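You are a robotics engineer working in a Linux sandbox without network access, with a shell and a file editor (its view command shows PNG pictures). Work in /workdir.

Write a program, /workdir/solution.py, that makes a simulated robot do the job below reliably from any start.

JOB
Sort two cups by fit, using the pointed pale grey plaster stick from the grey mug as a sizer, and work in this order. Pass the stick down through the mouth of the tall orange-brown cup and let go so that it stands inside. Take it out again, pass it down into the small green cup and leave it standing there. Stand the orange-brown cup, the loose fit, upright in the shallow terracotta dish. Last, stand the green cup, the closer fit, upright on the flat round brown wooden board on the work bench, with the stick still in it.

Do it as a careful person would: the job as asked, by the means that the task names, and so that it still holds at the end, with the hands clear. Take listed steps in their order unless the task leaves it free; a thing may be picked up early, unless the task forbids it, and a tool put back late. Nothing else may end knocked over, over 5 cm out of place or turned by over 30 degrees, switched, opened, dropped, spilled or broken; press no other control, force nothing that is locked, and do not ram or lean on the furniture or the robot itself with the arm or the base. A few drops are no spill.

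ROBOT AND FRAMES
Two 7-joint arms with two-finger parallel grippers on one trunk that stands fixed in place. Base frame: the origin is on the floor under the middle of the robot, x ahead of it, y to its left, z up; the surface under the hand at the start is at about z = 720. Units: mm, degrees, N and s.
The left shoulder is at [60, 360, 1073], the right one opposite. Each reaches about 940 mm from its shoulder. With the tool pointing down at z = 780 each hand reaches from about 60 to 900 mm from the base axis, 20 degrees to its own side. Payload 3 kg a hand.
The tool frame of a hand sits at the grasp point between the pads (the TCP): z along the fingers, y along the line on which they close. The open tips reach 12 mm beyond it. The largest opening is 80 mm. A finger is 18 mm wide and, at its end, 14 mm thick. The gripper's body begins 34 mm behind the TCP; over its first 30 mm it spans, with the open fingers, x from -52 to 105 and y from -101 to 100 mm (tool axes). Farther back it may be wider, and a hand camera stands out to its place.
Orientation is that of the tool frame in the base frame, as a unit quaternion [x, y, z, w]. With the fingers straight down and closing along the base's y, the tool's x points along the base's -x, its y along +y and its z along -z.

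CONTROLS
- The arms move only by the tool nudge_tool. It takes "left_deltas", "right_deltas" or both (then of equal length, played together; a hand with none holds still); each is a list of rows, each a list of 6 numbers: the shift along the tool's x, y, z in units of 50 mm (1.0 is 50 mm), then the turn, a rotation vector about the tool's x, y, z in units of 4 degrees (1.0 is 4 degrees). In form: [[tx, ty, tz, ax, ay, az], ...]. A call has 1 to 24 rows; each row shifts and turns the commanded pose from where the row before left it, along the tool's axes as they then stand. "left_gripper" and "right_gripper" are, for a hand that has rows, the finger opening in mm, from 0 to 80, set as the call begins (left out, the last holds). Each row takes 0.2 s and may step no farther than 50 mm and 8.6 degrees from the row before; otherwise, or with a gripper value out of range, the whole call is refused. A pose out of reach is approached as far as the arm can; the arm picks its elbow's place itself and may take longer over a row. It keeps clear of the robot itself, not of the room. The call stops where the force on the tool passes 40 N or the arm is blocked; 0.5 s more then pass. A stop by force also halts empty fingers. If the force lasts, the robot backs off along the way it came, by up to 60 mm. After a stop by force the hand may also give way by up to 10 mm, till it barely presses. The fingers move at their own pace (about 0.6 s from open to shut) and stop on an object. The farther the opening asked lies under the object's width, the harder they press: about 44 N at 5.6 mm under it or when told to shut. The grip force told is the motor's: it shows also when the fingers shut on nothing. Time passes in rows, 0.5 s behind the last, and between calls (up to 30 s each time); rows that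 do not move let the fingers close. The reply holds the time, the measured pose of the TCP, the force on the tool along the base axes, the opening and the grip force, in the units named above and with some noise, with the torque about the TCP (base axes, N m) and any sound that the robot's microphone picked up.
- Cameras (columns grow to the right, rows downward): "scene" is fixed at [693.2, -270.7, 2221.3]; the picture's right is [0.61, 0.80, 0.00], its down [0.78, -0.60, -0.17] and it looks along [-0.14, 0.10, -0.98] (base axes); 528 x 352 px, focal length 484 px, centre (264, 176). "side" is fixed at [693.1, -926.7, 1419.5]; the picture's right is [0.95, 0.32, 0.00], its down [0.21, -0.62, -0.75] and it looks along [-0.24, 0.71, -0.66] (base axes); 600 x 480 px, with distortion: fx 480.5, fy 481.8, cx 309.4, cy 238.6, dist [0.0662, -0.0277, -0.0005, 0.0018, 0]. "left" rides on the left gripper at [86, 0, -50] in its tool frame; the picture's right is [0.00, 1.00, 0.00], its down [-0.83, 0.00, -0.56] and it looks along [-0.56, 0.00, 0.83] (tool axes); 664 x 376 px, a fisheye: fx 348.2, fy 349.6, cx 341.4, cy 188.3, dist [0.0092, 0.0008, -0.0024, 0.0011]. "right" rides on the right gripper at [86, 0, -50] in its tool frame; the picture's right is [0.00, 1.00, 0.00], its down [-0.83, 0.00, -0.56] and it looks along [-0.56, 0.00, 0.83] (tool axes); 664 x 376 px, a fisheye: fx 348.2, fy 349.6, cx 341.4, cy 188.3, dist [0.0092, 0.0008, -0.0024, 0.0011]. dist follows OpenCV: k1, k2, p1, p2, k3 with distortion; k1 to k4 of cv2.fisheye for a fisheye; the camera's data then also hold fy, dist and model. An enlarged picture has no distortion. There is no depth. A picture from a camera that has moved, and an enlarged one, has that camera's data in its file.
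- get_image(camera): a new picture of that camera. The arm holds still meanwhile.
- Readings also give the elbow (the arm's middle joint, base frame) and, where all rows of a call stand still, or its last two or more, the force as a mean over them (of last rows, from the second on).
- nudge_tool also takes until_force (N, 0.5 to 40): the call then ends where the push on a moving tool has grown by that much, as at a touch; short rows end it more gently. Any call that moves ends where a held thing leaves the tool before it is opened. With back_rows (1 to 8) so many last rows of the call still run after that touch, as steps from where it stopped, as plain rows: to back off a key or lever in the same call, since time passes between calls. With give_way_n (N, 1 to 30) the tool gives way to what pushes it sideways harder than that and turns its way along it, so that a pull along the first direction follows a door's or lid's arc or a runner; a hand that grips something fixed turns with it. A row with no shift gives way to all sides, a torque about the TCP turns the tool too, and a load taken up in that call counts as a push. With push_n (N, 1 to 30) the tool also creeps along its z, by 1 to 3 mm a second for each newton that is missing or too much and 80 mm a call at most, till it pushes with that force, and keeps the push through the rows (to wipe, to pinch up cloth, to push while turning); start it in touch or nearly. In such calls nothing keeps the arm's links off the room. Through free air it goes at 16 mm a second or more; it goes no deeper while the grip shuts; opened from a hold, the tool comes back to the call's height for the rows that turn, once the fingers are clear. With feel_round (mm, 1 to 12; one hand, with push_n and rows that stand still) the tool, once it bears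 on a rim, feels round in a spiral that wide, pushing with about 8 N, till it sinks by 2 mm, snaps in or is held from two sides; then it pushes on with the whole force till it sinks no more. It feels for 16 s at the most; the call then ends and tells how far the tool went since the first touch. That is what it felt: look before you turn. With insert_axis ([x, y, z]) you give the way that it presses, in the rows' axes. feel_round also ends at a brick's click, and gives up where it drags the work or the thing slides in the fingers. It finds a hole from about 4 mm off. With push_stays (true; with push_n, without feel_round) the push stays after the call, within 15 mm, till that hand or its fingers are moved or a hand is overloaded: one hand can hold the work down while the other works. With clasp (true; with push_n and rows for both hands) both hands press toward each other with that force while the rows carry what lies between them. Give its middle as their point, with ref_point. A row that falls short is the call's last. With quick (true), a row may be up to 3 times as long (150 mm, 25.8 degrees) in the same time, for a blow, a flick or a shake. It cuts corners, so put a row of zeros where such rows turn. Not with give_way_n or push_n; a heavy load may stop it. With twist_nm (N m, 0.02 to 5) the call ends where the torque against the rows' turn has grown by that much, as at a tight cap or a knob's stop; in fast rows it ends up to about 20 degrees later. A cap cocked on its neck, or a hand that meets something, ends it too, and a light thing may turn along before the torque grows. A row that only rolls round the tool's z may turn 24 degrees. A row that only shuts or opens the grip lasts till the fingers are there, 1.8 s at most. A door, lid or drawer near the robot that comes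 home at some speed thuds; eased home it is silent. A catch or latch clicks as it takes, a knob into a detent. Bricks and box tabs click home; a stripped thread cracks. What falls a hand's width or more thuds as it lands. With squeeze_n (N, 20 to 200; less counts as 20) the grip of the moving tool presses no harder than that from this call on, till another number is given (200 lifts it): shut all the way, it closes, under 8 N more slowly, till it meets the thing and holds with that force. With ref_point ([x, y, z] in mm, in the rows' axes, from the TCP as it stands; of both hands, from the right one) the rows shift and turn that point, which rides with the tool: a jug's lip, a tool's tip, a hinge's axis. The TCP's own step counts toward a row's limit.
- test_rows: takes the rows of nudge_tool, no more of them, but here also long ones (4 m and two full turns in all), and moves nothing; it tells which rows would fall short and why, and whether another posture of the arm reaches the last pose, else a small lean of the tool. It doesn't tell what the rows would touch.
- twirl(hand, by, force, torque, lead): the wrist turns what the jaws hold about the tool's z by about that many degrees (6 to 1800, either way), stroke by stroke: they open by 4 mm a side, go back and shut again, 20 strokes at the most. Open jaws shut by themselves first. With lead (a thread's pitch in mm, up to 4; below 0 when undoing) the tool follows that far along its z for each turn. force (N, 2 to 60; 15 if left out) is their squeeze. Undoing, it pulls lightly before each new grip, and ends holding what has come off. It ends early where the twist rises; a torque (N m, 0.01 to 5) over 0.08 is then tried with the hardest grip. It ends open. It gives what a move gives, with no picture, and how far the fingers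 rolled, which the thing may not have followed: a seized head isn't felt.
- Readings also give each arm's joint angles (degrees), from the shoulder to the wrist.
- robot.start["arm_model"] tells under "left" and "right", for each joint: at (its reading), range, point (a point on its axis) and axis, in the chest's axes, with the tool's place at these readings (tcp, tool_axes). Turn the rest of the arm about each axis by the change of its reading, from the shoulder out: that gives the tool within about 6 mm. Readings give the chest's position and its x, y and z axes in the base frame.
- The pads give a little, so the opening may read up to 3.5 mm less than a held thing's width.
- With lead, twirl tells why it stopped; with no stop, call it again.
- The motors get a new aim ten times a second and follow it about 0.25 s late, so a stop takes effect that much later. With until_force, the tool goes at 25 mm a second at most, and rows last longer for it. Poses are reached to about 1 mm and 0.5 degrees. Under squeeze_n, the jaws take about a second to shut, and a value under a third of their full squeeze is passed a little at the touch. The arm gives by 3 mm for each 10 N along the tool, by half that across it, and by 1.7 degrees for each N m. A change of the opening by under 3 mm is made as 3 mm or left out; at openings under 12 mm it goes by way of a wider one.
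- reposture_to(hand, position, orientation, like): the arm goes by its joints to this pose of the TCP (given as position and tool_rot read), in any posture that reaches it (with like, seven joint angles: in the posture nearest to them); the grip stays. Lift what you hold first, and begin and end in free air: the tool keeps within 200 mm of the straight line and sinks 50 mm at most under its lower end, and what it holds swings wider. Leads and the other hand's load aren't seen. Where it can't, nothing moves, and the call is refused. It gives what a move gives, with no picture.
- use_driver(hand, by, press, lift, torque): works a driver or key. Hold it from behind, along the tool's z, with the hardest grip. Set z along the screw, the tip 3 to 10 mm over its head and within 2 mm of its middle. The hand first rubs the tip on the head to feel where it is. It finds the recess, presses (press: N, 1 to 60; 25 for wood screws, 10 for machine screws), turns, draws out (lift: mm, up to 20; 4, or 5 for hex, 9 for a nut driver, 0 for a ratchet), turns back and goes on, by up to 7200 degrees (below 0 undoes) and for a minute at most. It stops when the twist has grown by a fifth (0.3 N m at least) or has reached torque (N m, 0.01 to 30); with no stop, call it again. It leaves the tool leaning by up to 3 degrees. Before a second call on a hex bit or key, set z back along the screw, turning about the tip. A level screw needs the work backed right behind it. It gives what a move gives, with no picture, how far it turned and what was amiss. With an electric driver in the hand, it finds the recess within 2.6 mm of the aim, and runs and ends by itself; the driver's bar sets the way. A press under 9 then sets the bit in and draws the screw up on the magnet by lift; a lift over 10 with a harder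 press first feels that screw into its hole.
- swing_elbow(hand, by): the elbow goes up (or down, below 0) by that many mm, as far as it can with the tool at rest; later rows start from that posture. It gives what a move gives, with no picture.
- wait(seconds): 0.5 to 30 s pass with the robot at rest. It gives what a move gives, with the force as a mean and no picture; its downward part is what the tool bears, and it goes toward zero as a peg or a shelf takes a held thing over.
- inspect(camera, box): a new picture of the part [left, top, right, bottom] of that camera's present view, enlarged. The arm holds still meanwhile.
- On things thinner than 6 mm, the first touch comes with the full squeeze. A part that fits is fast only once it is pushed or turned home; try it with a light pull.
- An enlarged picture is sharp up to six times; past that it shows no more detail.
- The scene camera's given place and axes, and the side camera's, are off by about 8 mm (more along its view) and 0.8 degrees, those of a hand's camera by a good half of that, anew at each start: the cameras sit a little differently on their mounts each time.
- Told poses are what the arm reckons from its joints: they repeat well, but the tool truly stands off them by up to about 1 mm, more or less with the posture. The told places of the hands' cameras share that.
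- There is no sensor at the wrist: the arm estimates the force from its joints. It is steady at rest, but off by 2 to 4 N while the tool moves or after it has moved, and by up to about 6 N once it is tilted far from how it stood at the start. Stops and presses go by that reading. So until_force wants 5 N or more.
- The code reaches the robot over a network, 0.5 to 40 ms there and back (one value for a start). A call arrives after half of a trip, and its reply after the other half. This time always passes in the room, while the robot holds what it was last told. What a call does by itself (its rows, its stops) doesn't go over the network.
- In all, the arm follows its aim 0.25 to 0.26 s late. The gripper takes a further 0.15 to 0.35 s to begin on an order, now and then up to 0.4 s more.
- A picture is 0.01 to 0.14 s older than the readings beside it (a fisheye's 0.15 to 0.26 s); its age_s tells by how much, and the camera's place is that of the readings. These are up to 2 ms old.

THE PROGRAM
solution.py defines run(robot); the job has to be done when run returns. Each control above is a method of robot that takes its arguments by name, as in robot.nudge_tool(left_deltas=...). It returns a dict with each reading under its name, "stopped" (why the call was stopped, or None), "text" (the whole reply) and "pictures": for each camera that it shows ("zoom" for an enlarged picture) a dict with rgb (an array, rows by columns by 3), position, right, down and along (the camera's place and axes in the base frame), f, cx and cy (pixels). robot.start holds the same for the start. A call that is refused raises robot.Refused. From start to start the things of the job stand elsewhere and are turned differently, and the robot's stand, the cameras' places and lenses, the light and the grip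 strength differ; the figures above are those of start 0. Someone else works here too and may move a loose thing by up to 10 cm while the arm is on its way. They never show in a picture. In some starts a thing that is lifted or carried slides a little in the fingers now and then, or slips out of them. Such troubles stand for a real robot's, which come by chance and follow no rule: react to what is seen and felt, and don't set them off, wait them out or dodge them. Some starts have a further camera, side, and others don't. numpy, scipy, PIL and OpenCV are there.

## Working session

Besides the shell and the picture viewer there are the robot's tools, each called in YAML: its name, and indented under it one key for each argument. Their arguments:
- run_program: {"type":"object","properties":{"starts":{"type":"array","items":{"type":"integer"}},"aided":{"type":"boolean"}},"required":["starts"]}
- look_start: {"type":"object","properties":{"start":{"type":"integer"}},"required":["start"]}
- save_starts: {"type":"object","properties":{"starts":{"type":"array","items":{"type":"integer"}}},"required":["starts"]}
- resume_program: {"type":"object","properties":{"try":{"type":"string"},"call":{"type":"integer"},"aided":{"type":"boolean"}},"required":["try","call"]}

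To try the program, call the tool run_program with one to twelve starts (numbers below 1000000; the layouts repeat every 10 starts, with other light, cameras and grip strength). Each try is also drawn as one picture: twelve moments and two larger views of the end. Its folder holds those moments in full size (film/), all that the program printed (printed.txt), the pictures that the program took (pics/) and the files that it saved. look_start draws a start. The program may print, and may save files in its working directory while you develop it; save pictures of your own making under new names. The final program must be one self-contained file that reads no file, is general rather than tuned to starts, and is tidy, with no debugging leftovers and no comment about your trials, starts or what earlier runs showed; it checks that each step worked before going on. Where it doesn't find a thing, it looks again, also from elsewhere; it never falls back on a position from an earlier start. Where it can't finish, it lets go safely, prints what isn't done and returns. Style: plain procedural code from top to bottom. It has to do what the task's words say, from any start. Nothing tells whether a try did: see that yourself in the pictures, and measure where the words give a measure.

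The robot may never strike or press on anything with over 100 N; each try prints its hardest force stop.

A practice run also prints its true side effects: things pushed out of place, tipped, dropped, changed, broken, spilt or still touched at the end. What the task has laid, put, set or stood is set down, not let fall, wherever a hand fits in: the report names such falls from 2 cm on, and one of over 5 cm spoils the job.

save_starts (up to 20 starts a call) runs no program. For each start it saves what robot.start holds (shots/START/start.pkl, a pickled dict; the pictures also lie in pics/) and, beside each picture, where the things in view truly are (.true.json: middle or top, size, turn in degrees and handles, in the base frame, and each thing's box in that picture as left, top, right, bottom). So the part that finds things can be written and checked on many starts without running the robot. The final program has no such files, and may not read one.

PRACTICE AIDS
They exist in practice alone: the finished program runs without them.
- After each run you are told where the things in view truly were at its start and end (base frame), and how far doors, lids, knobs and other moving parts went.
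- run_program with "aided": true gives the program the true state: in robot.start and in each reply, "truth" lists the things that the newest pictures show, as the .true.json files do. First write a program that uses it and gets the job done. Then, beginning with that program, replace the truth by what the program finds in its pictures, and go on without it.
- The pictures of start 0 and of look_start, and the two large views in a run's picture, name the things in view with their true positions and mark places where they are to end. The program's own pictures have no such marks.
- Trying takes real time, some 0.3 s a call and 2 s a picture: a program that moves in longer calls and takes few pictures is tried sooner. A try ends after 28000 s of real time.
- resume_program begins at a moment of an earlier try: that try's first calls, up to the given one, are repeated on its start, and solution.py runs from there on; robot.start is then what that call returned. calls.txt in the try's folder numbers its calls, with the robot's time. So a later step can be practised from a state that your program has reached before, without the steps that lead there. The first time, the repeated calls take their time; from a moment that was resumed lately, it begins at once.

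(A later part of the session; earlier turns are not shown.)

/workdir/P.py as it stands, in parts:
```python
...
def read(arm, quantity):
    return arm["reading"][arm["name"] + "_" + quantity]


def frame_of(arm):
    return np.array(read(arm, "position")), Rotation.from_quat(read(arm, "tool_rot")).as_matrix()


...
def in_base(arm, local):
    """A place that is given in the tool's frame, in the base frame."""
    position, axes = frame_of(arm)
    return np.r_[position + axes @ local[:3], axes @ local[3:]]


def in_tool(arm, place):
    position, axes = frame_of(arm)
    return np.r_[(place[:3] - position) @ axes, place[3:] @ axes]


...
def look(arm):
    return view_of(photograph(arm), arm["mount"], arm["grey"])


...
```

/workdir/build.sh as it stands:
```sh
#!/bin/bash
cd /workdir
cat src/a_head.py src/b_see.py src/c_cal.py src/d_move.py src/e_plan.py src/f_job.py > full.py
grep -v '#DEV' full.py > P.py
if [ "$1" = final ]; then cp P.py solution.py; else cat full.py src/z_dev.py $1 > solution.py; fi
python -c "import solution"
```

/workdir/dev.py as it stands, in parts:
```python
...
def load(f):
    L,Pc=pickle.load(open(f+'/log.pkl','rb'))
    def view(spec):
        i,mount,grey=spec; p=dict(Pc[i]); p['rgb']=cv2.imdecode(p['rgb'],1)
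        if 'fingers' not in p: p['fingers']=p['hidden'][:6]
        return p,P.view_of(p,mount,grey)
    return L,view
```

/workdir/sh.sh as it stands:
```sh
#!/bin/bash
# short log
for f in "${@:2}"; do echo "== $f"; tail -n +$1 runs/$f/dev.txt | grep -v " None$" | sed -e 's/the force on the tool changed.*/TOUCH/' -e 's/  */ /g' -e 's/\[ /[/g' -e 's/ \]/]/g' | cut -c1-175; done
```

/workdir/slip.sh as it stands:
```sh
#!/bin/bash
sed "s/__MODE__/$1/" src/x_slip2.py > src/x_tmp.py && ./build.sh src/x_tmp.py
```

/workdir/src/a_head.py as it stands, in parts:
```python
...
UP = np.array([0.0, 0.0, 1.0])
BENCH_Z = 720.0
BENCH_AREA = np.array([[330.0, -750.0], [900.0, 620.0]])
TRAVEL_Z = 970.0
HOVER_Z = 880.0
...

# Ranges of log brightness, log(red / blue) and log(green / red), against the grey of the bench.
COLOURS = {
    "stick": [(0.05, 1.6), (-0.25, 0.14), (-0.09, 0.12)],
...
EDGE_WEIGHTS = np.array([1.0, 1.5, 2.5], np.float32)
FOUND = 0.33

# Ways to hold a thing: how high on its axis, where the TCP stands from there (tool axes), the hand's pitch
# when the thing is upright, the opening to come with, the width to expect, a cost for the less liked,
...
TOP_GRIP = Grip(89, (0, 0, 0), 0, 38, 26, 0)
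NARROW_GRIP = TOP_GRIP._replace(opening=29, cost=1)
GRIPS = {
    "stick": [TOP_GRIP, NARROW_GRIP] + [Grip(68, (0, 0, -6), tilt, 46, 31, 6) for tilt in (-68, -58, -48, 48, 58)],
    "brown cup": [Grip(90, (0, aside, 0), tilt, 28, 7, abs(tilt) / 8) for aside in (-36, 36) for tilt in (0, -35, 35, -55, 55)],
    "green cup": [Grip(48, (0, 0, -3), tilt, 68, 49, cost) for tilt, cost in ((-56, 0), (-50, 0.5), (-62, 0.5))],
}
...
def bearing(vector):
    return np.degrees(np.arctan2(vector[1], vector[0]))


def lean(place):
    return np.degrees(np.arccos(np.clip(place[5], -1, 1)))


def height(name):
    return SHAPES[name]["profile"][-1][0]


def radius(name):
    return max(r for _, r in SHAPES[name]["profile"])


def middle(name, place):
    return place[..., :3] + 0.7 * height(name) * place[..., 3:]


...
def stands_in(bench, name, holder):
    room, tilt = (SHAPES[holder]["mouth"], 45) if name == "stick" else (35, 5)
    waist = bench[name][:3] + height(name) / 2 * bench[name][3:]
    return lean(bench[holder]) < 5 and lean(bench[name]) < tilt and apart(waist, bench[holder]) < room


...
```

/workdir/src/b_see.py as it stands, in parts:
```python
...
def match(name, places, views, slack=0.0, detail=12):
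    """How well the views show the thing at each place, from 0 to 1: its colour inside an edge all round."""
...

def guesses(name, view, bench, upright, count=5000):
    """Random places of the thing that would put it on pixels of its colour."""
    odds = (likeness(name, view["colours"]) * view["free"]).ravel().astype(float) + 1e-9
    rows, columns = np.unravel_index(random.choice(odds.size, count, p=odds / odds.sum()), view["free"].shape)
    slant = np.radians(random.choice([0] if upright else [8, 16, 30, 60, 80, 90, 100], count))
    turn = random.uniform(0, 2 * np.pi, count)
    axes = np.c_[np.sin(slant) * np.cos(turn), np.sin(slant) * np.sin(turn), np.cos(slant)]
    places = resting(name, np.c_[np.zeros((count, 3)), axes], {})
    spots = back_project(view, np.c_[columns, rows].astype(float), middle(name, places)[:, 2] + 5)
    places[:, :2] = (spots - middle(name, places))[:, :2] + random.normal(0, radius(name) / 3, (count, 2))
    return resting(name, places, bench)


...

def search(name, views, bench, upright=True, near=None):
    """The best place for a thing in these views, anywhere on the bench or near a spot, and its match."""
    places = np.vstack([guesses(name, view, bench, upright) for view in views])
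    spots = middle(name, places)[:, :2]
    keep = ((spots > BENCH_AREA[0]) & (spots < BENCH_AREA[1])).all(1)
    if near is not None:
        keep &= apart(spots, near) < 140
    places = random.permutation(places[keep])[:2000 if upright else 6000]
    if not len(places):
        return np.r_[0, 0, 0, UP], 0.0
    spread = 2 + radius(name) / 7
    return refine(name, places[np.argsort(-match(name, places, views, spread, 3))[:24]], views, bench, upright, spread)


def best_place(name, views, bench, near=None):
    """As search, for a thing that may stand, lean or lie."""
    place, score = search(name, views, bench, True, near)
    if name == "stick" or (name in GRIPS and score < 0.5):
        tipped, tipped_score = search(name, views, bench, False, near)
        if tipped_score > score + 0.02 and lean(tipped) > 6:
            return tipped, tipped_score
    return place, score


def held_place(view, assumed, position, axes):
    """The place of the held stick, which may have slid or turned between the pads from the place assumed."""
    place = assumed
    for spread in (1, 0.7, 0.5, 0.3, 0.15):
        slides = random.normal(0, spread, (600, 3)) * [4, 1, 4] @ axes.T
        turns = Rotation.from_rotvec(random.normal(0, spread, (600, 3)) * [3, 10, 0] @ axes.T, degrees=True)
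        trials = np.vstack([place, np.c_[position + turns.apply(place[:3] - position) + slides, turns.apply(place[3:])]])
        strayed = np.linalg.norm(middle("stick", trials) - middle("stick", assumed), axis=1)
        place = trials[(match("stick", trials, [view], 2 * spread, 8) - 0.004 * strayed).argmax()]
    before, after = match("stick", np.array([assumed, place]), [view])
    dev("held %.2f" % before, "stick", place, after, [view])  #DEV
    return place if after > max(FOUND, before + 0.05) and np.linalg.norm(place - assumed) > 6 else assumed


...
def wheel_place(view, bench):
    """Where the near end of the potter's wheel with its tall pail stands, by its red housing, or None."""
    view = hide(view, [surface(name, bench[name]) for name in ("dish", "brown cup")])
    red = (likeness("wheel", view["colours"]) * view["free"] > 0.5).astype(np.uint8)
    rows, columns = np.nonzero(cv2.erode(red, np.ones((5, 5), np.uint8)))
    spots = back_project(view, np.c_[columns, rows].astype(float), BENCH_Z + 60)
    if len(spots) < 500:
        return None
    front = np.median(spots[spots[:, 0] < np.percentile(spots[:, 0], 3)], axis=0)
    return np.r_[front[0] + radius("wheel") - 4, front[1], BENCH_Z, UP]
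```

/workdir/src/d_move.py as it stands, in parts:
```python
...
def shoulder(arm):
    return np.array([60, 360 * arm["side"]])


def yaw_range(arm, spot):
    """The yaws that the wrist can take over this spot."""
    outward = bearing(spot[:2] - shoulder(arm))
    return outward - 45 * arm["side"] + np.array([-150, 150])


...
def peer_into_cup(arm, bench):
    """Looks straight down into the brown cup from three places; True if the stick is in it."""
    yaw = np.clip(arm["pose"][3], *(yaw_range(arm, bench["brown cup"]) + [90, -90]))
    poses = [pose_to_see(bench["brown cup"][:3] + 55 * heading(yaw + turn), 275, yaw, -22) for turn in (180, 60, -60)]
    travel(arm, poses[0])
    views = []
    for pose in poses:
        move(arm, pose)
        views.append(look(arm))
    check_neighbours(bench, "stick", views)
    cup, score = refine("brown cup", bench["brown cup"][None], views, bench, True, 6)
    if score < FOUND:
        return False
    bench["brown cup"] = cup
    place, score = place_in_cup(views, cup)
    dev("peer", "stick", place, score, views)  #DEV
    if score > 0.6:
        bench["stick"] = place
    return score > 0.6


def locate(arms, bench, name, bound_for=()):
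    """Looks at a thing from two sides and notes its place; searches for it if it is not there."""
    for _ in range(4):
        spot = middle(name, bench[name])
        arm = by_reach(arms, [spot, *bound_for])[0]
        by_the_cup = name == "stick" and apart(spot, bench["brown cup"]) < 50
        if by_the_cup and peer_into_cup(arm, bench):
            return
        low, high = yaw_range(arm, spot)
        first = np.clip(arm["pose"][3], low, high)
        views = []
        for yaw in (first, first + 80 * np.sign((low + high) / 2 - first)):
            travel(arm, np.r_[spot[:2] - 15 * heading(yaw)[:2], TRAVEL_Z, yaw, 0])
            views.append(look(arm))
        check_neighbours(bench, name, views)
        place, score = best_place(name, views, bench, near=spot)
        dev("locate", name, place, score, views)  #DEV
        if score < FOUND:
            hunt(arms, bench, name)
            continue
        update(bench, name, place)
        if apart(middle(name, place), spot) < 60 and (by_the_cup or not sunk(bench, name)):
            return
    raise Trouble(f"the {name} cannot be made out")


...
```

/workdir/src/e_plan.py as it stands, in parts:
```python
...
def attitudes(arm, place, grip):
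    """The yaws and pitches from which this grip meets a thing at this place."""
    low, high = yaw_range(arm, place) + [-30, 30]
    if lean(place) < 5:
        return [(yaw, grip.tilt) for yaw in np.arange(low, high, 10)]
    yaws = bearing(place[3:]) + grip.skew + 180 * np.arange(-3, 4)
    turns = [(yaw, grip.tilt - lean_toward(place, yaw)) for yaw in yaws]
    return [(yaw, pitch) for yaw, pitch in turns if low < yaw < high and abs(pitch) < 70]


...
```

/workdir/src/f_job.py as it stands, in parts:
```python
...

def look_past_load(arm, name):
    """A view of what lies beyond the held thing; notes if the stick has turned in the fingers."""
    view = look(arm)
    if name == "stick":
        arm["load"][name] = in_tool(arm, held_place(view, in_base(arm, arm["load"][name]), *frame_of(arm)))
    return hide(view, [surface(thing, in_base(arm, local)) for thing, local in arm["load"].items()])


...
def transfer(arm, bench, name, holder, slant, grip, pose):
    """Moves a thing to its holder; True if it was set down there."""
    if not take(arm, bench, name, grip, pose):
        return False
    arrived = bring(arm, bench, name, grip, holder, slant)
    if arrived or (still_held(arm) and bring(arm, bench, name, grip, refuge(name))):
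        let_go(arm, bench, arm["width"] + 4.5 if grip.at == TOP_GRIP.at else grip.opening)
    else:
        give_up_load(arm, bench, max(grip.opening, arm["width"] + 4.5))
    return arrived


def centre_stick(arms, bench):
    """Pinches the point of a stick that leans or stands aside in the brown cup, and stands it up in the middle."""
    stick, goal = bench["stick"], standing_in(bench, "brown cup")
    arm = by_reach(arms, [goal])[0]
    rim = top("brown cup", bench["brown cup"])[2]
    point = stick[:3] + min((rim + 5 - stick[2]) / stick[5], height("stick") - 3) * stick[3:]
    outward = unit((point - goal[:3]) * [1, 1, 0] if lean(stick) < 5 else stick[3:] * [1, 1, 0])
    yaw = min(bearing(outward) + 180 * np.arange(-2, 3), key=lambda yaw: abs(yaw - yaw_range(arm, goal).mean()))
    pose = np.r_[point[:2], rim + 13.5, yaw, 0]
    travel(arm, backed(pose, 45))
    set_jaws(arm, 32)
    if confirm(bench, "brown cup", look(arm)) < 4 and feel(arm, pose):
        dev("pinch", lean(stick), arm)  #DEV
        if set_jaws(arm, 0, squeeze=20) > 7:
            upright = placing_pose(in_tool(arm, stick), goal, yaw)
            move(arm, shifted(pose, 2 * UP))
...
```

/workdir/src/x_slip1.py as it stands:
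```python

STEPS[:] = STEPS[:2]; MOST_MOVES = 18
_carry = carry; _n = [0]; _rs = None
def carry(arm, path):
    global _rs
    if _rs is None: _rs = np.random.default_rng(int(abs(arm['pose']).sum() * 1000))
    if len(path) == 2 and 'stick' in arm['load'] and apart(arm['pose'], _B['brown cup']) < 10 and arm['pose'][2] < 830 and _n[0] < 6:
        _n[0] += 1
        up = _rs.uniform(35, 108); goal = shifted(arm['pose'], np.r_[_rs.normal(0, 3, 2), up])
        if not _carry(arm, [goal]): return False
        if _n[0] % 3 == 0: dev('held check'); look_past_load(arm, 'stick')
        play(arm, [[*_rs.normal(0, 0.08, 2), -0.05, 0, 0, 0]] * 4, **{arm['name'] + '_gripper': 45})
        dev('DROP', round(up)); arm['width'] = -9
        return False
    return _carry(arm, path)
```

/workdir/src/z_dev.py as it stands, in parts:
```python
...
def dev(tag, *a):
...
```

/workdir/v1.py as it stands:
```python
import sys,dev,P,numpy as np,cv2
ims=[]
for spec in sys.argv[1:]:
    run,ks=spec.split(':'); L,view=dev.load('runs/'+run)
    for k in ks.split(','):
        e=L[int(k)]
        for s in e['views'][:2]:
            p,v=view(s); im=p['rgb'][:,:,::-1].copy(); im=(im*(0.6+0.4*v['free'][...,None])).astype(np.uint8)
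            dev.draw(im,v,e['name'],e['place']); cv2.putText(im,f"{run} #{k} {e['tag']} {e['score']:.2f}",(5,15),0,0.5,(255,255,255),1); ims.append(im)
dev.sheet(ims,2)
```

View /workdir/view/a.png

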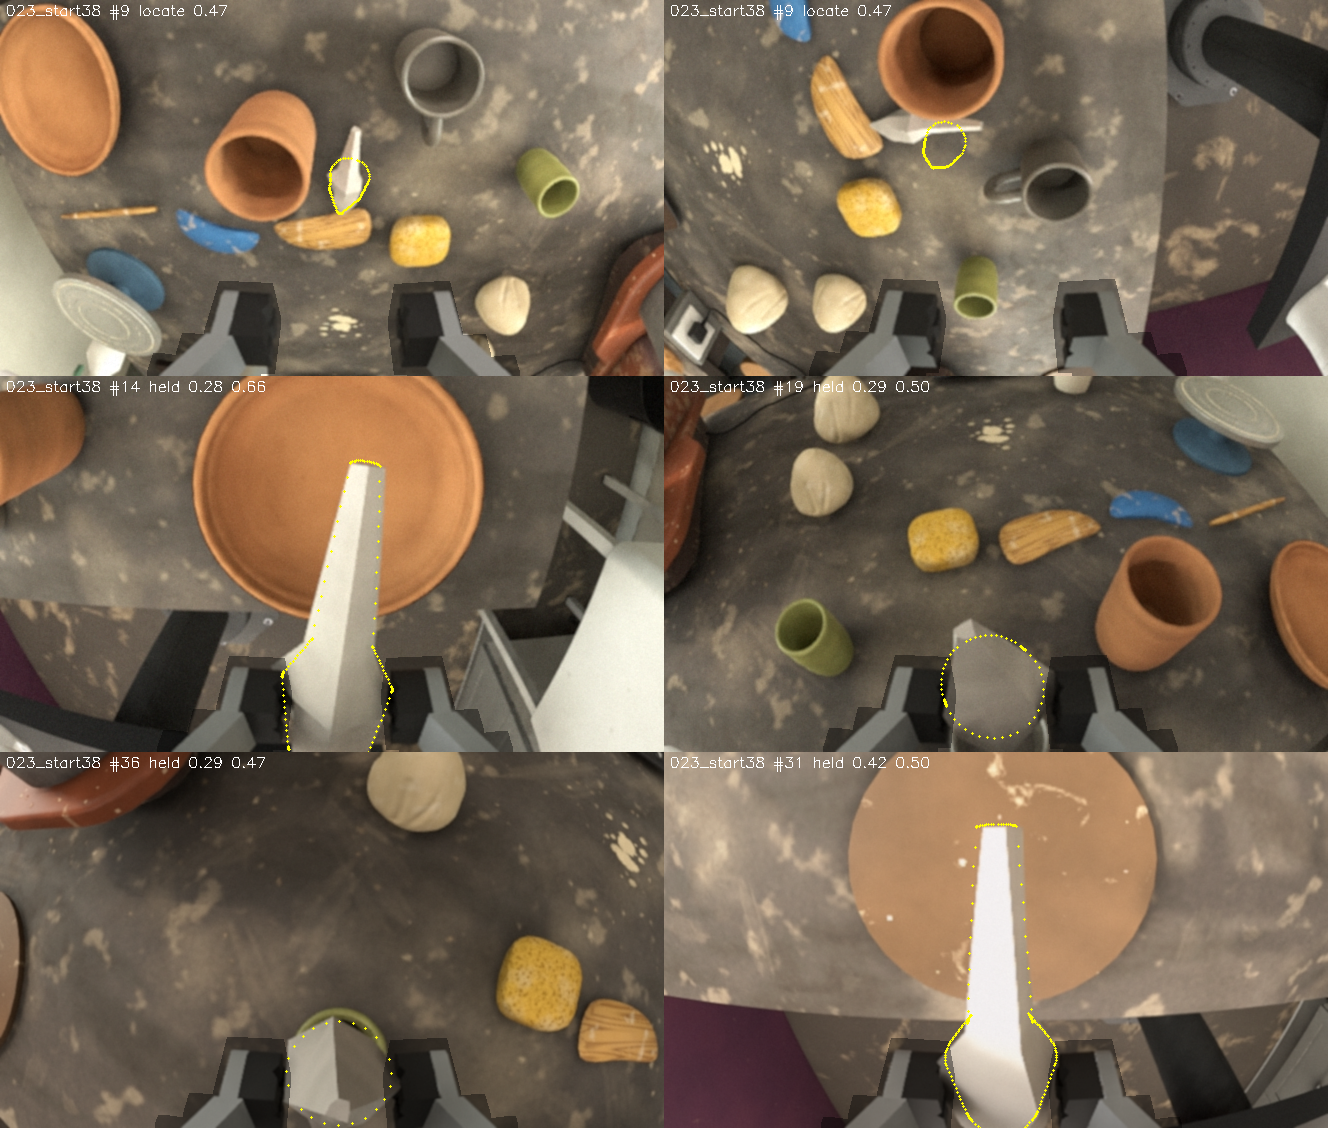

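```bash
cd /workdir && python - <<'EOF'
def sub(path, old, new):
    s = open(path).read()
    assert s.count(old) == 1, (path, old, s.count(old))
    open(path, 'w').write(s.replace(old, new))
f='src/b_see.py'
sub(f,'def guesses(name, view, bench, upright, count=5000):','def guesses(name, view, bench, slants, count=5000):')
sub(f,'random.choice([0] if upright else [8, 16, 30, 60, 80, 90, 100], count)','random.choice(slants, count)')
sub(f,'''def search(name, views, bench, upright=True, near=None):
    """The best place for a thing in these views, anywhere on the bench or near a spot, and its match."""
    places = np.vstack([guesses(name, view, bench, upright) for view in views])
''','''def search(name, views, bench, slants=UPRIGHT, near=None):
    """The best place for a thing in these views, anywhere on the bench or near a spot, and its match."""
    upright = slants == UPRIGHT
    places = np.vstack([guesses(name, view, bench, slants) for view in views])
''')
s=open(f).read()
a=s.index('def best_place'); b=s.index('def held_place')
s=s[:a]+'''def doubt(name, place, bench):
    """How much better than usual a thing has to match at a place where it is seldom found."""
    if name != "stick":
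        return 0.0 if lean(place) < 5 else 0.02
    holders = ("mug", "brown cup", "green cup")
    if "mug" not in bench or any(stands_in({**bench, name: place}, name, holder) for holder in holders):
        return 0.0 if lean(place) < 5 else 0.02
    return 0.12 if lean(place) > 50 else 0.22


def best_place(name, views, bench, near=None):
    """As search, for a thing that may stand, lean or lie."""
    best, best_score = None, -1
    for slants in (UPRIGHT, LEANING, LYING) if name in GRIPS else (UPRIGHT,):
        place, score = search(name, views, bench, slants, near)
        score -= doubt(name, place, bench)
        if score > best_score and (slants == UPRIGHT or lean(place) > 6):
            best, best_score = place, score
        if name != "stick" and best_score > 0.5:
            break
    return best, best_score


'''+s[b:]
open(f,'w').write(s)
sub('src/a_head.py','FOUND = 0.33\n','FOUND = 0.33\nUPRIGHT, LEANING, LYING = (0,), (8, 16, 24, 32), (55, 68, 79, 79, 90, 90, 102, 102, 115)\n')
f='src/f_job.py'
sub(f,'''def look_past_load(arm, name):
    """A view of what lies beyond the held thing; notes if the stick has turned in the fingers."""
    view = look(arm)
    if name == "stick":
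        arm["load"][name] = in_tool(arm, held_place(view, in_base(arm, arm["load"][name]), *frame_of(arm)))
''','''def look_past_load(arm, grip):
    """A view of what lies beyond the held thing; notes if the stick, held by its top, has turned in the fingers."""
    view = look(arm)
    if grip in (TOP_GRIP, NARROW_GRIP):
        arm["load"]["stick"] = in_tool(arm, held_place(view, in_base(arm, arm["load"]["stick"]), *frame_of(arm)))
''')
s=open(f).read().replace('look_past_load(arm, name)','look_past_load(arm, grip)').replace('grip.at == TOP_GRIP.at','grip in (TOP_GRIP, NARROW_GRIP)'); open(f,'w').write(s)
s=open('src/x_slip1.py').read().replace("look_past_load(arm, 'stick')","look_past_load(arm, TOP_GRIP)"); open('src/x_slip1.py','w').write(s)
EOF
./build.sh; cat > t16.py <<'EOF'
# replay the searches of logged runs
import sys,dev,P,numpy as np,time
for run in sys.argv[2:]:
    L,view=dev.load('runs/'+run)
    for k,e in enumerate(L):
        if e['tag'] in('locate','hunt') and e['name']==sys.argv[1] and k>5:
            pv=[view(s) for s in e['views']]; t=pv[-1][0]['truth'].get(e['name'])
            b=e['bench']; t0=time.time()
            p,s=P.best_place(e['name'],[v for _,v in pv],b,None if e['tag']=='hunt' else P.middle(e['name'],b[e['name']]))
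            err=lambda p:(p[:3]+p[3:]*P.height(e['name'])/2-t['centre']).round(1) if t else None
            print(run,k,e['tag'],'old %.2f'%e['score'],'%.0f'%P.lean(e['place']),'new %.2f'%s,'%.0f'%P.lean(p),err(p),t and t['tilt'],'%.1fs'%(time.time()-t0))
EOF
python t16.py stick 023_start31 023_start38 023_start33 023_start36 021_start29
```

```text
023_start31 6 locate old 0.70 0 new 0.70 0 [-0.8 -1.6  0. ] 0 2.2s
023_start31 9 locate old 0.68 17 new 0.66 17 [-0.7  0.2 -0.3] 18 2.3s
023_start31 12 locate old 0.63 27 new 0.61 24 [-1.5 -3.1  3. ] 32 2.3s
023_start31 19 locate old 0.39 31 new 0.25 45 [-118.3 -169.   744.3] 102 2.3s
023_start31 20 locate old 0.32 23 new 0.17 45 [ 134.8 -219.1  744.7] 102 2.2s
023_start31 21 hunt old 0.44 45 new 0.24 28 [-181.6 -703.6  753.3] 102 5.2s
023_start31 22 locate old 0.39 19 new 0.29 69 [ 264.  -594.3  725.6] 102 2.5s
023_start31 25 locate old 0.42 40 new 0.25 99 [ 277.9 -607.8  718.7] 102 2.7s
023_start31 26 locate old 0.43 41 new 0.29 54 [ 294.2 -622.6  738.7] 102 2.1s
023_start31 29 locate old 0.41 0 new 0.22 44 [ 226.7 -601.1  745.5] 102 1.5s
023_start31 30 locate old 0.43 42 new 0.28 132 [ 263.2 -584.5  740.7] 102 1.6s
023_start31 31 locate old 0.40 43 new 0.17 42 [ 290.5 -629.8  746.3] 102 1.6s
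023_start31 32 locate old 0.42 21 new 0.20 21 [ 225.3 -583.6  755.9] 102 1.7s
023_start38 6 locate old 0.67 0 new 0.67 0 [0.1 0.  0. ] 0 1.6s
023_start38 9 locate old 0.47 9 new 0.51 102 [1.1 0.4 0.2] 102 1.6s
023_start38 12 locate old 0.69 100 new 0.57 100 [-0.  -0.1 -0.6] 102 1.5s
023_start38 17 locate old 0.76 99 new 0.64 99 [ 1.8  1.7 -1.3] 102 1.6s
023_start38 22 locate old 0.65 31 new 0.63 31 [-1.2 -1.2  0. ] 32 1.6s
023_start38 29 locate old 0.67 102 new 0.55 102 [ 0.5  0.5 -0.1] 102 1.5s
023_start38 34 locate old 0.77 77 new 0.65 77 [-0.7  1.9  1.9] 78 1.6s
023_start38 38 locate old 0.54 13 new 0.52 13 [-0.2 -1.2 -0.5] 14 1.7s
023_start33 6 locate old 0.67 0 new 0.67 0 [-1.2 -0.3  0. ] 0 1.6s
023_start33 10 locate old 0.72 75 new 0.61 78 [ 0.8 -0.3  0.4] 78 1.5s
023_start33 11 locate old 0.72 77 new 0.60 77 [ 0.1 -0.6  2.1] 78 1.6s
023_start33 20 locate old 0.70 0 new 0.70 0 [0.4 1.7 0. ] 0 1.7s
023_start33 27 locate old 0.70 103 new 0.58 103 [-0.5 -0.1  0.3] 102 2.0s
023_start33 34 locate old 0.75 77 new 0.63 77 [0.6 1.  1.8] 78 2.1s
023_start33 38 locate old 0.69 0 new 0.69 0 [ 0.5  0.2 -1. ] 0 1.5s
023_start36 6 locate old 0.68 0 new 0.68 0 [-0.7 -1.1  0. ] 0 2.3s
023_start36 9 locate old 0.69 0 new 0.69 0 [-0.3 -0.3  0. ] 0 2.2s
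023_start36 16 locate old 0.73 79 new 0.61 79 [ 0.2 -1.2  0.1] 78 2.2s
023_start36 17 locate old 0.74 78 new 0.62 78 [ 0.1 -1.2  0.8] 78 2.2s
023_start36 28 locate old 0.68 0 new 0.68 0 [-0.3 -0.8  0. ] 0 2.3s
023_start36 32 locate old 0.67 0 new 0.67 0 [ 0.2 -0.7 -1. ] 0 2.4s
021_start29 6 locate old 0.67 0 new 0.67 0 [-1.5 -1.   0. ] 0 2.2s
021_start29 14 locate old 0.67 0 new 0.67 0 [-2.1 -0.6 -1. ] 0 2.1s
021_start29 26 locate old 0.64 6 new 0.62 7 [ 0.5 -2.3 -0.9] 8 1.9s
```

```bash
cd /workdir && python v1.py 021_start29:23,25 021_start24:22
```

```text
(no output)
```

View /workdir/view/a.png

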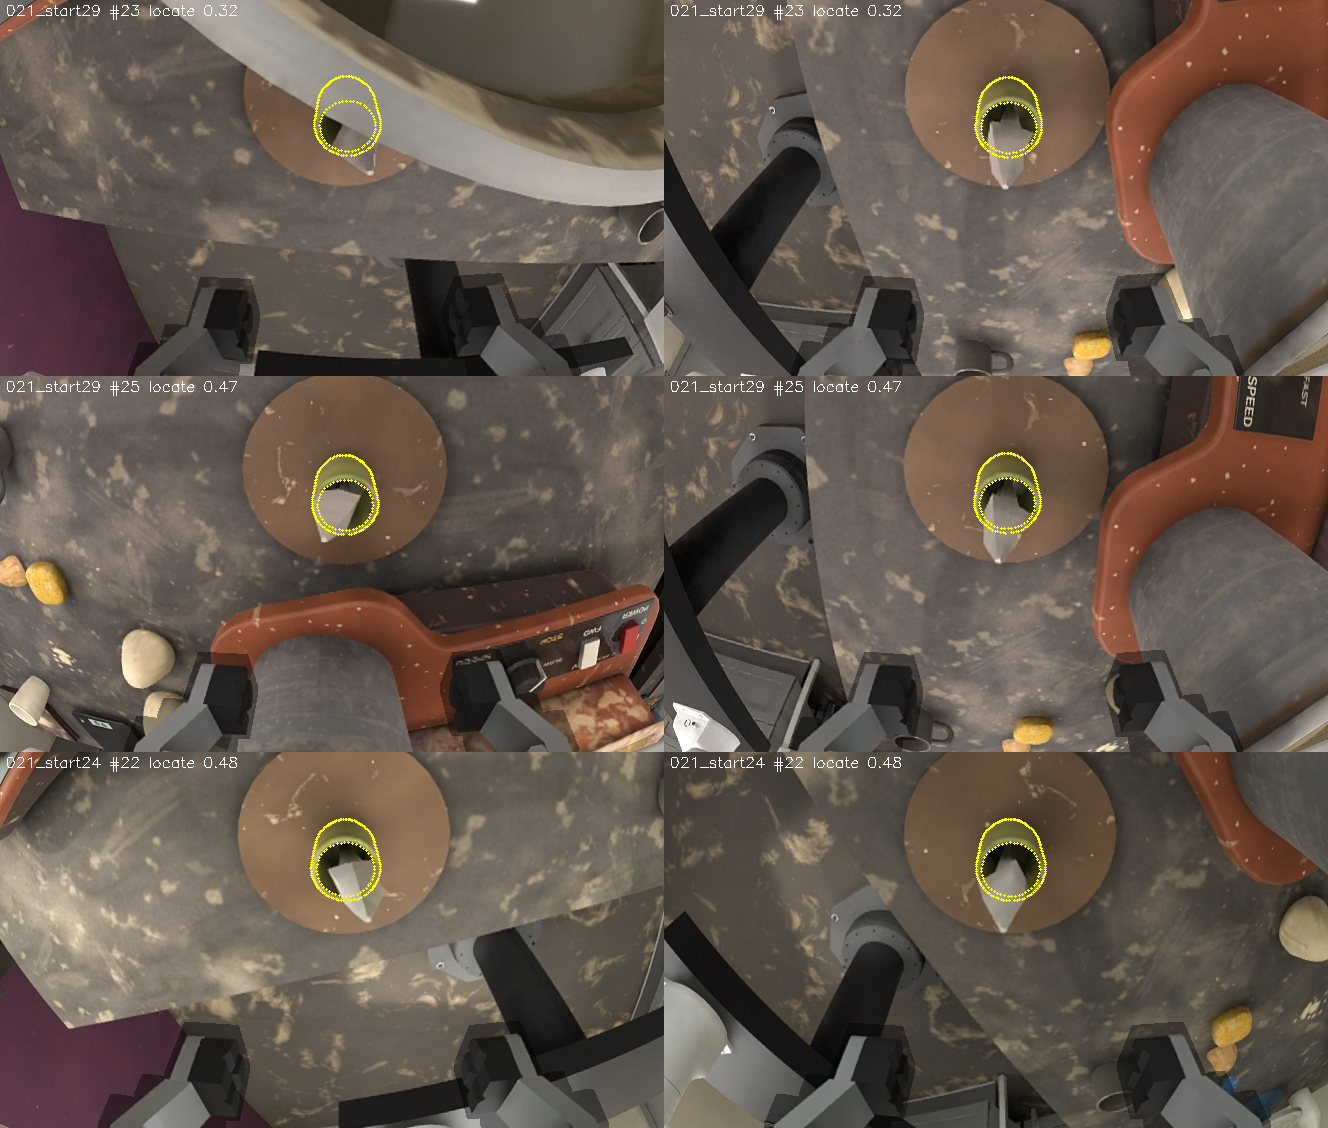

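```bash
cd /workdir && python - <<'EOF'
def sub(path, old, new):
    s = open(path).read()
    assert s.count(old) == 1, (path, old, s.count(old))
    open(path, 'w').write(s.replace(old, new))
sub('src/a_head.py','TRAVEL_Z = 970.0','TRAVEL_Z = 1010.0')
sub('src/b_see.py','''    return np.r_[front[0] + radius("wheel") - 4, front[1], BENCH_Z, UP]''','''    return np.r_[front[:2] + PAIL_FROM_FRONT, BENCH_Z, UP]''')
sub('src/a_head.py','''
# Ranges of log''','''PAIL_FROM_FRONT = np.array([82.0, -34.0])

# Ranges of log''')
f='src/d_move.py'
sub(f,'''def yaw_range(arm, spot):
    """The yaws that the wrist can take over this spot."""
    outward = bearing(spot[:2] - shoulder(arm))
    return outward - 45 * arm["side"] + np.array([-150, 150])
''','''def easy_yaw(arm, spot):
    """The middle of the yaws that the wrist can take over this spot."""
    return bearing(spot[:2] - shoulder(arm)) - 45 * arm["side"]
''')
sub(f,'''    yaw = np.clip(arm["pose"][3], *(yaw_range(arm, bench["brown cup"]) + [90, -90]))
''','''    yaw = easy_yaw(arm, bench["brown cup"])
''')
sub(f,'''        low, high = yaw_range(arm, spot)
        first = np.clip(arm["pose"][3], low, high)
        views = []
        for yaw in (first, first + 80 * np.sign((low + high) / 2 - first)):
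''','''        views = []
        for yaw in sorted(easy_yaw(arm, spot) + np.array([-40, 40]), key=lambda yaw: abs(yaw - arm["pose"][3])):
''')
sub('src/e_plan.py','''    low, high = yaw_range(arm, place) + [-30, 30]
''','''    low, high = easy_yaw(arm, place) + np.array([-180, 180])
''')
sub('src/f_job.py','yaw_range(arm, goal).mean()','easy_yaw(arm, goal)')
EOF
grep -n yaw_range src/[a-f]*.py; ./slip.sh "'brown cup', 3, 0, 0.4, 1.0"
```

```text
(no output)
```

run_program:
  starts: [30,32,35,39]
  aided: true

```text
start 30: the program ran to its end; ended at 125 s after 95 calls; force stops 0; side effects: none; picture: runs/024_start30/film.png
truly, at the start (base frame, mm): plaster stopper middle [530.0, -100.0, 782.0], turned -90.0 degrees; brown bisque cup middle [483.0, -214.0, 769.0], turned -173.0 degrees; green cup middle [431.0, -9.0, 751.0], turned -175.0 degrees; terracotta dish middle [563.0, -469.0, 740.0], turned 7.0 degrees; round bat middle [573.0, 216.0, 724.0], turned 97.0 degrees; water pail middle [778.0, 308.0, 907.0], turned -90.0 degrees; grey mug middle [549.0, -100.0, 749.0], turned 0.0 degrees; small porcelain lump middle [850.0, 51.0, 750.0]; throwing sponge middle [730.0, -90.0, 732.0]; rubber kidney rib middle [729.0, -332.0, 723.0], turned -110.0 degrees
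truly, at the end (base frame, mm): plaster stopper middle [530.0, -100.0, 782.0], turned -90.0 degrees; brown bisque cup middle [486.0, -204.0, 769.0], turned 177.0 degrees; green cup middle [431.0, -9.0, 751.0], turned -175.0 degrees; terracotta dish middle [563.0, -469.0, 740.0], turned 7.0 degrees; round bat middle [573.0, 216.0, 724.0], turned 97.0 degrees
truly, parts that move: wheel speed knob turns from 0 (shut) to 200 (open) degrees: 0 at the start, 0 to 0 on the way, 0 at the end; wheel direction switch turns from 14 (shut) to -14 (open) degrees: 14 at the start, 14 to 14 on the way, 14 at the end; wheel power switch turns from 14 (shut) to -14 (open) degrees: 14 at the start, 14 to 14 on the way, 14 at the end; banding wheel head turns from 0 (shut) to 360 (open) degrees: -0 at the start, -0 to -0 on the way, -0 at the end; mister trigger turns from 0 (shut) to 20 (open) degrees: -0 at the start, -0 to -0 on the way, -0 at the end
Not done: standing the brown cup in the dish.

start 32: the program ran to its end; ended at 167 s after 127 calls; force stops 0; side effects: none; picture: runs/024_start32/film.png
truly, at the start (base frame, mm): plaster stopper middle [630.0, -100.0, 782.0], turned -90.0 degrees; brown bisque cup middle [572.0, -296.0, 769.0], turned -82.0 degrees; green cup middle [642.0, -17.0, 751.0], turned 141.0 degrees; terracotta dish middle [632.0, -578.0, 740.0], turned 8.0 degrees; round bat middle [607.0, 241.0, 724.0], turned -33.0 degrees; grey mug middle [649.0, -100.0, 749.0], turned 0.0 degrees; throwing sponge middle [830.0, -90.0, 732.0]; water pail middle [878.0, 308.0, 907.0], turned -90.0 degrees
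truly, at the end (base frame, mm): plaster stopper middle [630.0, -100.0, 782.0], turned -90.0 degrees; brown bisque cup middle [632.0, -580.0, 776.0], turned -72.0 degrees; green cup middle [642.0, -17.0, 751.0], turned 141.0 degrees; terracotta dish middle [632.0, -578.0, 740.0], turned 8.0 degrees; round bat middle [607.0, 241.0, 724.0], turned -33.0 degrees
truly, parts that move: wheel speed knob turns from 0 (shut) to 200 (open) degrees: 0 at the start, 0 to 0 on the way, 0 at the end; wheel direction switch turns from 14 (shut) to -14 (open) degrees: 14 at the start, 14 to 14 on the way, 14 at the end; wheel power switch turns from 14 (shut) to -14 (open) degrees: 14 at the start, 14 to 14 on the way, 14 at the end; banding wheel head turns from 0 (shut) to 360 (open) degrees: -0 at the start, -0 to -0 on the way, -0 at the end; mister trigger turns from 0 (shut) to 20 (open) degrees: -0 at the start, -0 to -0 on the way, -0 at the end
Done: the brown cup stands in the dish, the green cup with the stick on the board.

start 35: the program ran to its end; ended at 122 s after 90 calls; force stops 0; side effects: tool cup tipped; picture: runs/024_start35/film.png
truly, at the start (base frame, mm): plaster stopper middle [580.0, -50.0, 782.0], turned -90.0 degrees; brown bisque cup middle [561.0, -291.0, 769.0], turned 41.0 degrees; green cup middle [500.0, -26.0, 751.0], turned -94.0 degrees; terracotta dish middle [579.0, -472.0, 740.0], turned 97.0 degrees; round bat middle [679.0, 167.0, 724.0], turned 120.0 degrees; grey mug middle [599.0, -50.0, 749.0], turned 0.0 degrees; water pail middle [829.0, 358.0, 907.0], turned -90.0 degrees; throwing sponge middle [780.0, -40.0, 732.0]; small porcelain lump middle [900.0, 101.0, 750.0]
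truly, at the end (base frame, mm): plaster stopper middle [580.0, -50.0, 782.0], turned -90.0 degrees; brown bisque cup middle [581.0, -486.0, 766.0], turned 7.0 degrees; green cup middle [500.0, -26.0, 751.0], turned -94.0 degrees; terracotta dish middle [579.0, -472.0, 740.0], turned 97.0 degrees; round bat middle [679.0, 167.0, 724.0], turned 120.0 degrees
truly, parts that move: wheel speed knob turns from 0 (shut) to 200 (open) degrees: 0 at the start, 0 to 0 on the way, 0 at the end; wheel direction switch turns from 14 (shut) to -14 (open) degrees: 14 at the start, 14 to 14 on the way, 14 at the end; wheel power switch turns from 14 (shut) to -14 (open) degrees: 14 at the start, 14 to 14 on the way, 14 at the end; banding wheel head turns from 0 (shut) to 360 (open) degrees: -0 at the start, -0 to -0 on the way, -0 at the end; mister trigger turns from 0 (shut) to 20 (open) degrees: -0 at the start, -0 to -0 on the way, -0 at the end
Not done: standing the brown cup in the dish.

start 39: the program ran to its end; ended at 168 s after 125 calls; force stops 0; side effects: tool cup tipped; tool cup was dropped, not set down; brown bisque cup was let fall 5 cm into its place; picture: runs/024_start39/film.png
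truly, at the start (base frame, mm): plaster stopper middle [630.0, -50.0, 782.0], turned -90.0 degrees; brown bisque cup middle [568.0, -162.0, 769.0], turned 133.0 degrees; green cup middle [558.0, 42.0, 751.0], turned 61.0 degrees; terracotta dish middle [604.0, -347.0, 740.0], turned -167.0 degrees; round bat middle [708.0, 380.0, 724.0], turned -75.0 degrees; water pail middle [878.0, 358.0, 907.0], turned -90.0 degrees; grey mug middle [649.0, -50.0, 749.0], turned 0.0 degrees; throwing sponge middle [830.0, -40.0, 732.0]
truly, at the end (base frame, mm): plaster stopper middle [630.0, -50.0, 782.0], turned -90.0 degrees; brown bisque cup middle [607.0, -359.0, 766.0], turned -173.0 degrees; green cup middle [558.0, 42.0, 751.0], turned 61.0 degrees; terracotta dish middle [604.0, -347.0, 740.0], turned -167.0 degrees; round bat middle [708.0, 380.0, 724.0], turned -75.0 degrees
truly, parts that move: wheel speed knob turns from 0 (shut) to 200 (open) degrees: 0 at the start, 0 to 0 on the way, 0 at the end; wheel direction switch turns from 14 (shut) to -14 (open) degrees: 14 at the start, 14 to 14 on the way, 14 at the end; wheel power switch turns from 14 (shut) to -14 (open) degrees: 14 at the start, 14 to 14 on the way, 14 at the end; banding wheel head turns from 0 (shut) to 360 (open) degrees: -0 at the start, -0 to -0 on the way, -0 at the end
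Not done: standing the brown cup in the dish.
```

```bash
cd /workdir; ./sh.sh 12 024_start30 024_start32 024_start35 024_start39
```

```text
== 024_start30
82s c58 neighbour 0.24 #7 mug [551.7 -133.1 720.] 0.30 err [21.7 -33.1 0.] 
82s c58 confirm #8 brown cup [454.2 -152. 720.] 0.64 err [0.2 1. 0.] 
90s c65 locate #9 dish [563.9 -467.6 720.] 0.63 err [0.9 1.4 0.] 
98s c71 locate #10 brown cup [453.8 -152. 720.] 0.68 err [-0.2 1. 0.] 
98s c73 plan brown cup dish right (90, (0, -36, 0), 0, 28, 7, 0.0, 0) [473.4 -182.2 810. 32.8 0.]
105s c78 neighbour 0.20 #11 mug [552.8 -0.5 720.] 0.23 err [22.8 99.5 0.] 
105s c78 confirm #12 brown cup [453.9 -151.8 720.] 0.63 err [-0.1 1.2 0.] 
111s c82 take brown cup True (90, (0, -36, 0), 0, 28, 7, 0.0, 0) [473.4 -182. 810. 32.8 0.] right [473.6 -182.3 810.2 33. -0.3] w 28.1 0.1 F [0.0, -1.2, 0.8] 
112s c83 shut brown cup right [473.5 -182.1 810.5 33. -0.3] w 7.3 31.2 F [-0.1, -1.8, 1.8] 
Stopped: row 1 steps farther than a row can; nothing moved.
Not done: standing the brown cup in the dish.
== 024_start32
85s c58 confirm #7 brown cup [572.2 -296.2 720.] 0.65 err [0.2 -0.2 0.] 
91s c62 take brown cup True (90, (0, -36, 0), 0, 28, 7, 0.0, 0) [579.7 -331.4 810. 12.1 0.] right [579.8 -331.3 809.9 11.9 0.] w 28.6 0.0 F [-0.1, -0.1, -0.5] 
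92s c63 shut brown cup right [579.7 -331.1 810. 12. 0.] w 7.0 27.1 F [0.4, 0.6, 0.7] 
98s c66 DROP 17 21 right [641.5 -613.5 867.3 13.8 -0.2] w 12.1 0.2 F [0.9, -0.3, -0.7] 
112s c79 neighbour 0.30 #8 brown cup [639.6 -601.1 727.] 0.57 err [0.6 0.9 0.] 
112s c79 locate #9 dish [632.2 -577.7 720.] 0.63 err [0.2 0.3 0.] 
119s c85 locate #10 brown cup [639.5 -601.3 727.] 0.57 err [0.5 0.7 0.] 
119s c87 plan brown cup dish right (90, (0, -36, 0), 0, 28, 7, 0.0, 0) [628.7 -635.6 817. -17.6 0.]
126s c92 confirm #11 brown cup [639.4 -601.7 727.] 0.53 err [0.4 0.3 0.] 
132s c96 take brown cup True (90, (0, -36, 0), 0, 28, 7, 0.0, 0) [628.5 -636. 817. -17.6 0.] right [629. -636.6 817.4 -17.6 -0.3] w 28.1 0.0 F [-1.3, 1.6, -1.5] 
133s c97 shut brown cup right [629.1 -636.6 817.5 -17.6 -0.1] w 7.1 27.3 F [-0.8, 0.4, -0.1] 
137s c102 confirm #12 dish [631.7 -577.8 720.] 0.55 err [-0.3 0.2 0.] 
143s c106 lower [622.5 -612.9 817.6 -15.8 -0.1] right [622.6 -612.9 817.9 -15.9 -0.5] w 7.1 27.2 F [-0.3, 1.4, -2.5] TOUCH
156s c118 locate #13 brown cup [632.1 -579.7 727.] 0.56 err [0.1 0.3 0.] 
162s c123 locate #14 brown cup [632.3 -579.6 727.] 0.56 err [0.3 0.4 0.] 
Done: the brown cup stands in the dish, the green cup with the stick on the board.
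== 024_start35
82s c58 confirm #7 brown cup [560.1 -291.4 720.] 0.65 err [-0.9 -0.4 0.] 
87s c62 take brown cup True (90, (0, 36, 0), 0, 28, 7, 0.0, 0) [552.1 -256.3 810. 12.9 0.] right [551.7 -256. 809. 12.9 0.1] w 27.9 0.0 F [1.2, 2.3, 2.4] 
89s c63 shut brown cup right [552.2 -256.5 809.4 12.9 0.1] w 7.1 33.2 F [1.2, 1.8, 1.8] 
93s c66 DROP 11 15 right [569.5 -437.1 867.9 12.5 -0.2] w 12.1 0.1 F [0.6, 2.3, 0.1] 
107s c79 neighbour 0.22 #8 brown cup [569.5 -504.3 727.] 0.25 err [-11.5 -18.3 10.] tilt 88
107s c79 locate #9 dish [578.2 -471.5 720.] 0.64 err [-0.8 0.5 0.] 
113s c84 locate #10 brown cup [574.7 -435.4 766.9] lean 91@-84 0.45 err [-1.1 1.9 0.4] tilt 88
Stopped: the hands find no way to take the brown cup.
Not done: standing the brown cup in the dish.
== 024_start39
82s c58 neighbour 0.32 #7 mug [709.9 15.7 720.] 0.31 err [79.9 65.7 0.] 
82s c58 confirm #8 brown cup [567.3 -163.2 720.] 0.65 err [-0.7 -1.2 0.] 
87s c62 take brown cup True (90, (0, -36, 0), 0, 28, 7, 0.0, 0) [583.1 -195.5 810. 26.2 0.] right [583.8 -195.2 810.4 26.2 0.1] w 28.1 0.0 F [-1.0, -1.9, -1.2] 
89s c63 shut brown cup right [583.9 -194.6 810.6 26.2 0.1] w 5.2 33.1 F [-1.1, -1.6, -0.9] 
93s c66 DROP 9 15 right [612.5 -347. 867.3 26.2 -0.2] w 10.1 0.0 F [-1.6, -1.7, -0.2] 
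107s c79 neighbour 0.21 #9 brown cup [605.6 -378.3 727.] 0.25 err [-0.4 -18.3 10.] tilt 88
107s c79 locate #10 dish [602.9 -348.5 720.] 0.67 err [-1.1 -0.5 0.] 
113s c85 locate #11 brown cup [595.8 -311.1 768.6] lean 92@-80 0.49 err [-1.2 0.7 1.2] tilt 88
122s c91 locate #12 brown cup [596.2 -312.6 763.2] lean 87@-80 0.47 err [-1.1 -0.7 0.1] tilt 88
122s c93 plan brown cup dish right (90, (0, 36, 0), 35, 28, 7, 4.375, 0) [647.5 -394.6 768.4 -79.8 -51.7]
134s c99 confirm tipped #13 brown cup [596.2 -312.6 763.2] lean 87@-80 0.49 err [-1.1 -0.7 0.1] tilt 88
140s c103 take brown cup False (90, (0, 36, 0), 35, 28, 7, 4.375, 0) [647.5 -394.6 768.4 -79.8 -51.7] right [649.1 -401.6 774.2 -80. -51.7] w 28.1 0.0 F [0.9, -1.9, 0.6] TOUCH
153s c113 locate #14 dish [602.8 -347.9 720.] 0.67 err [-1.2 -0.9 0.] 
159s c119 locate #15 brown cup [595.6 -312. 763.3] lean 87@-79 0.47 err [-2. -1. -0.] tilt 88
Stopped: the hands find no way to take the brown cup.
Not done: standing the brown cup in the dish.
```

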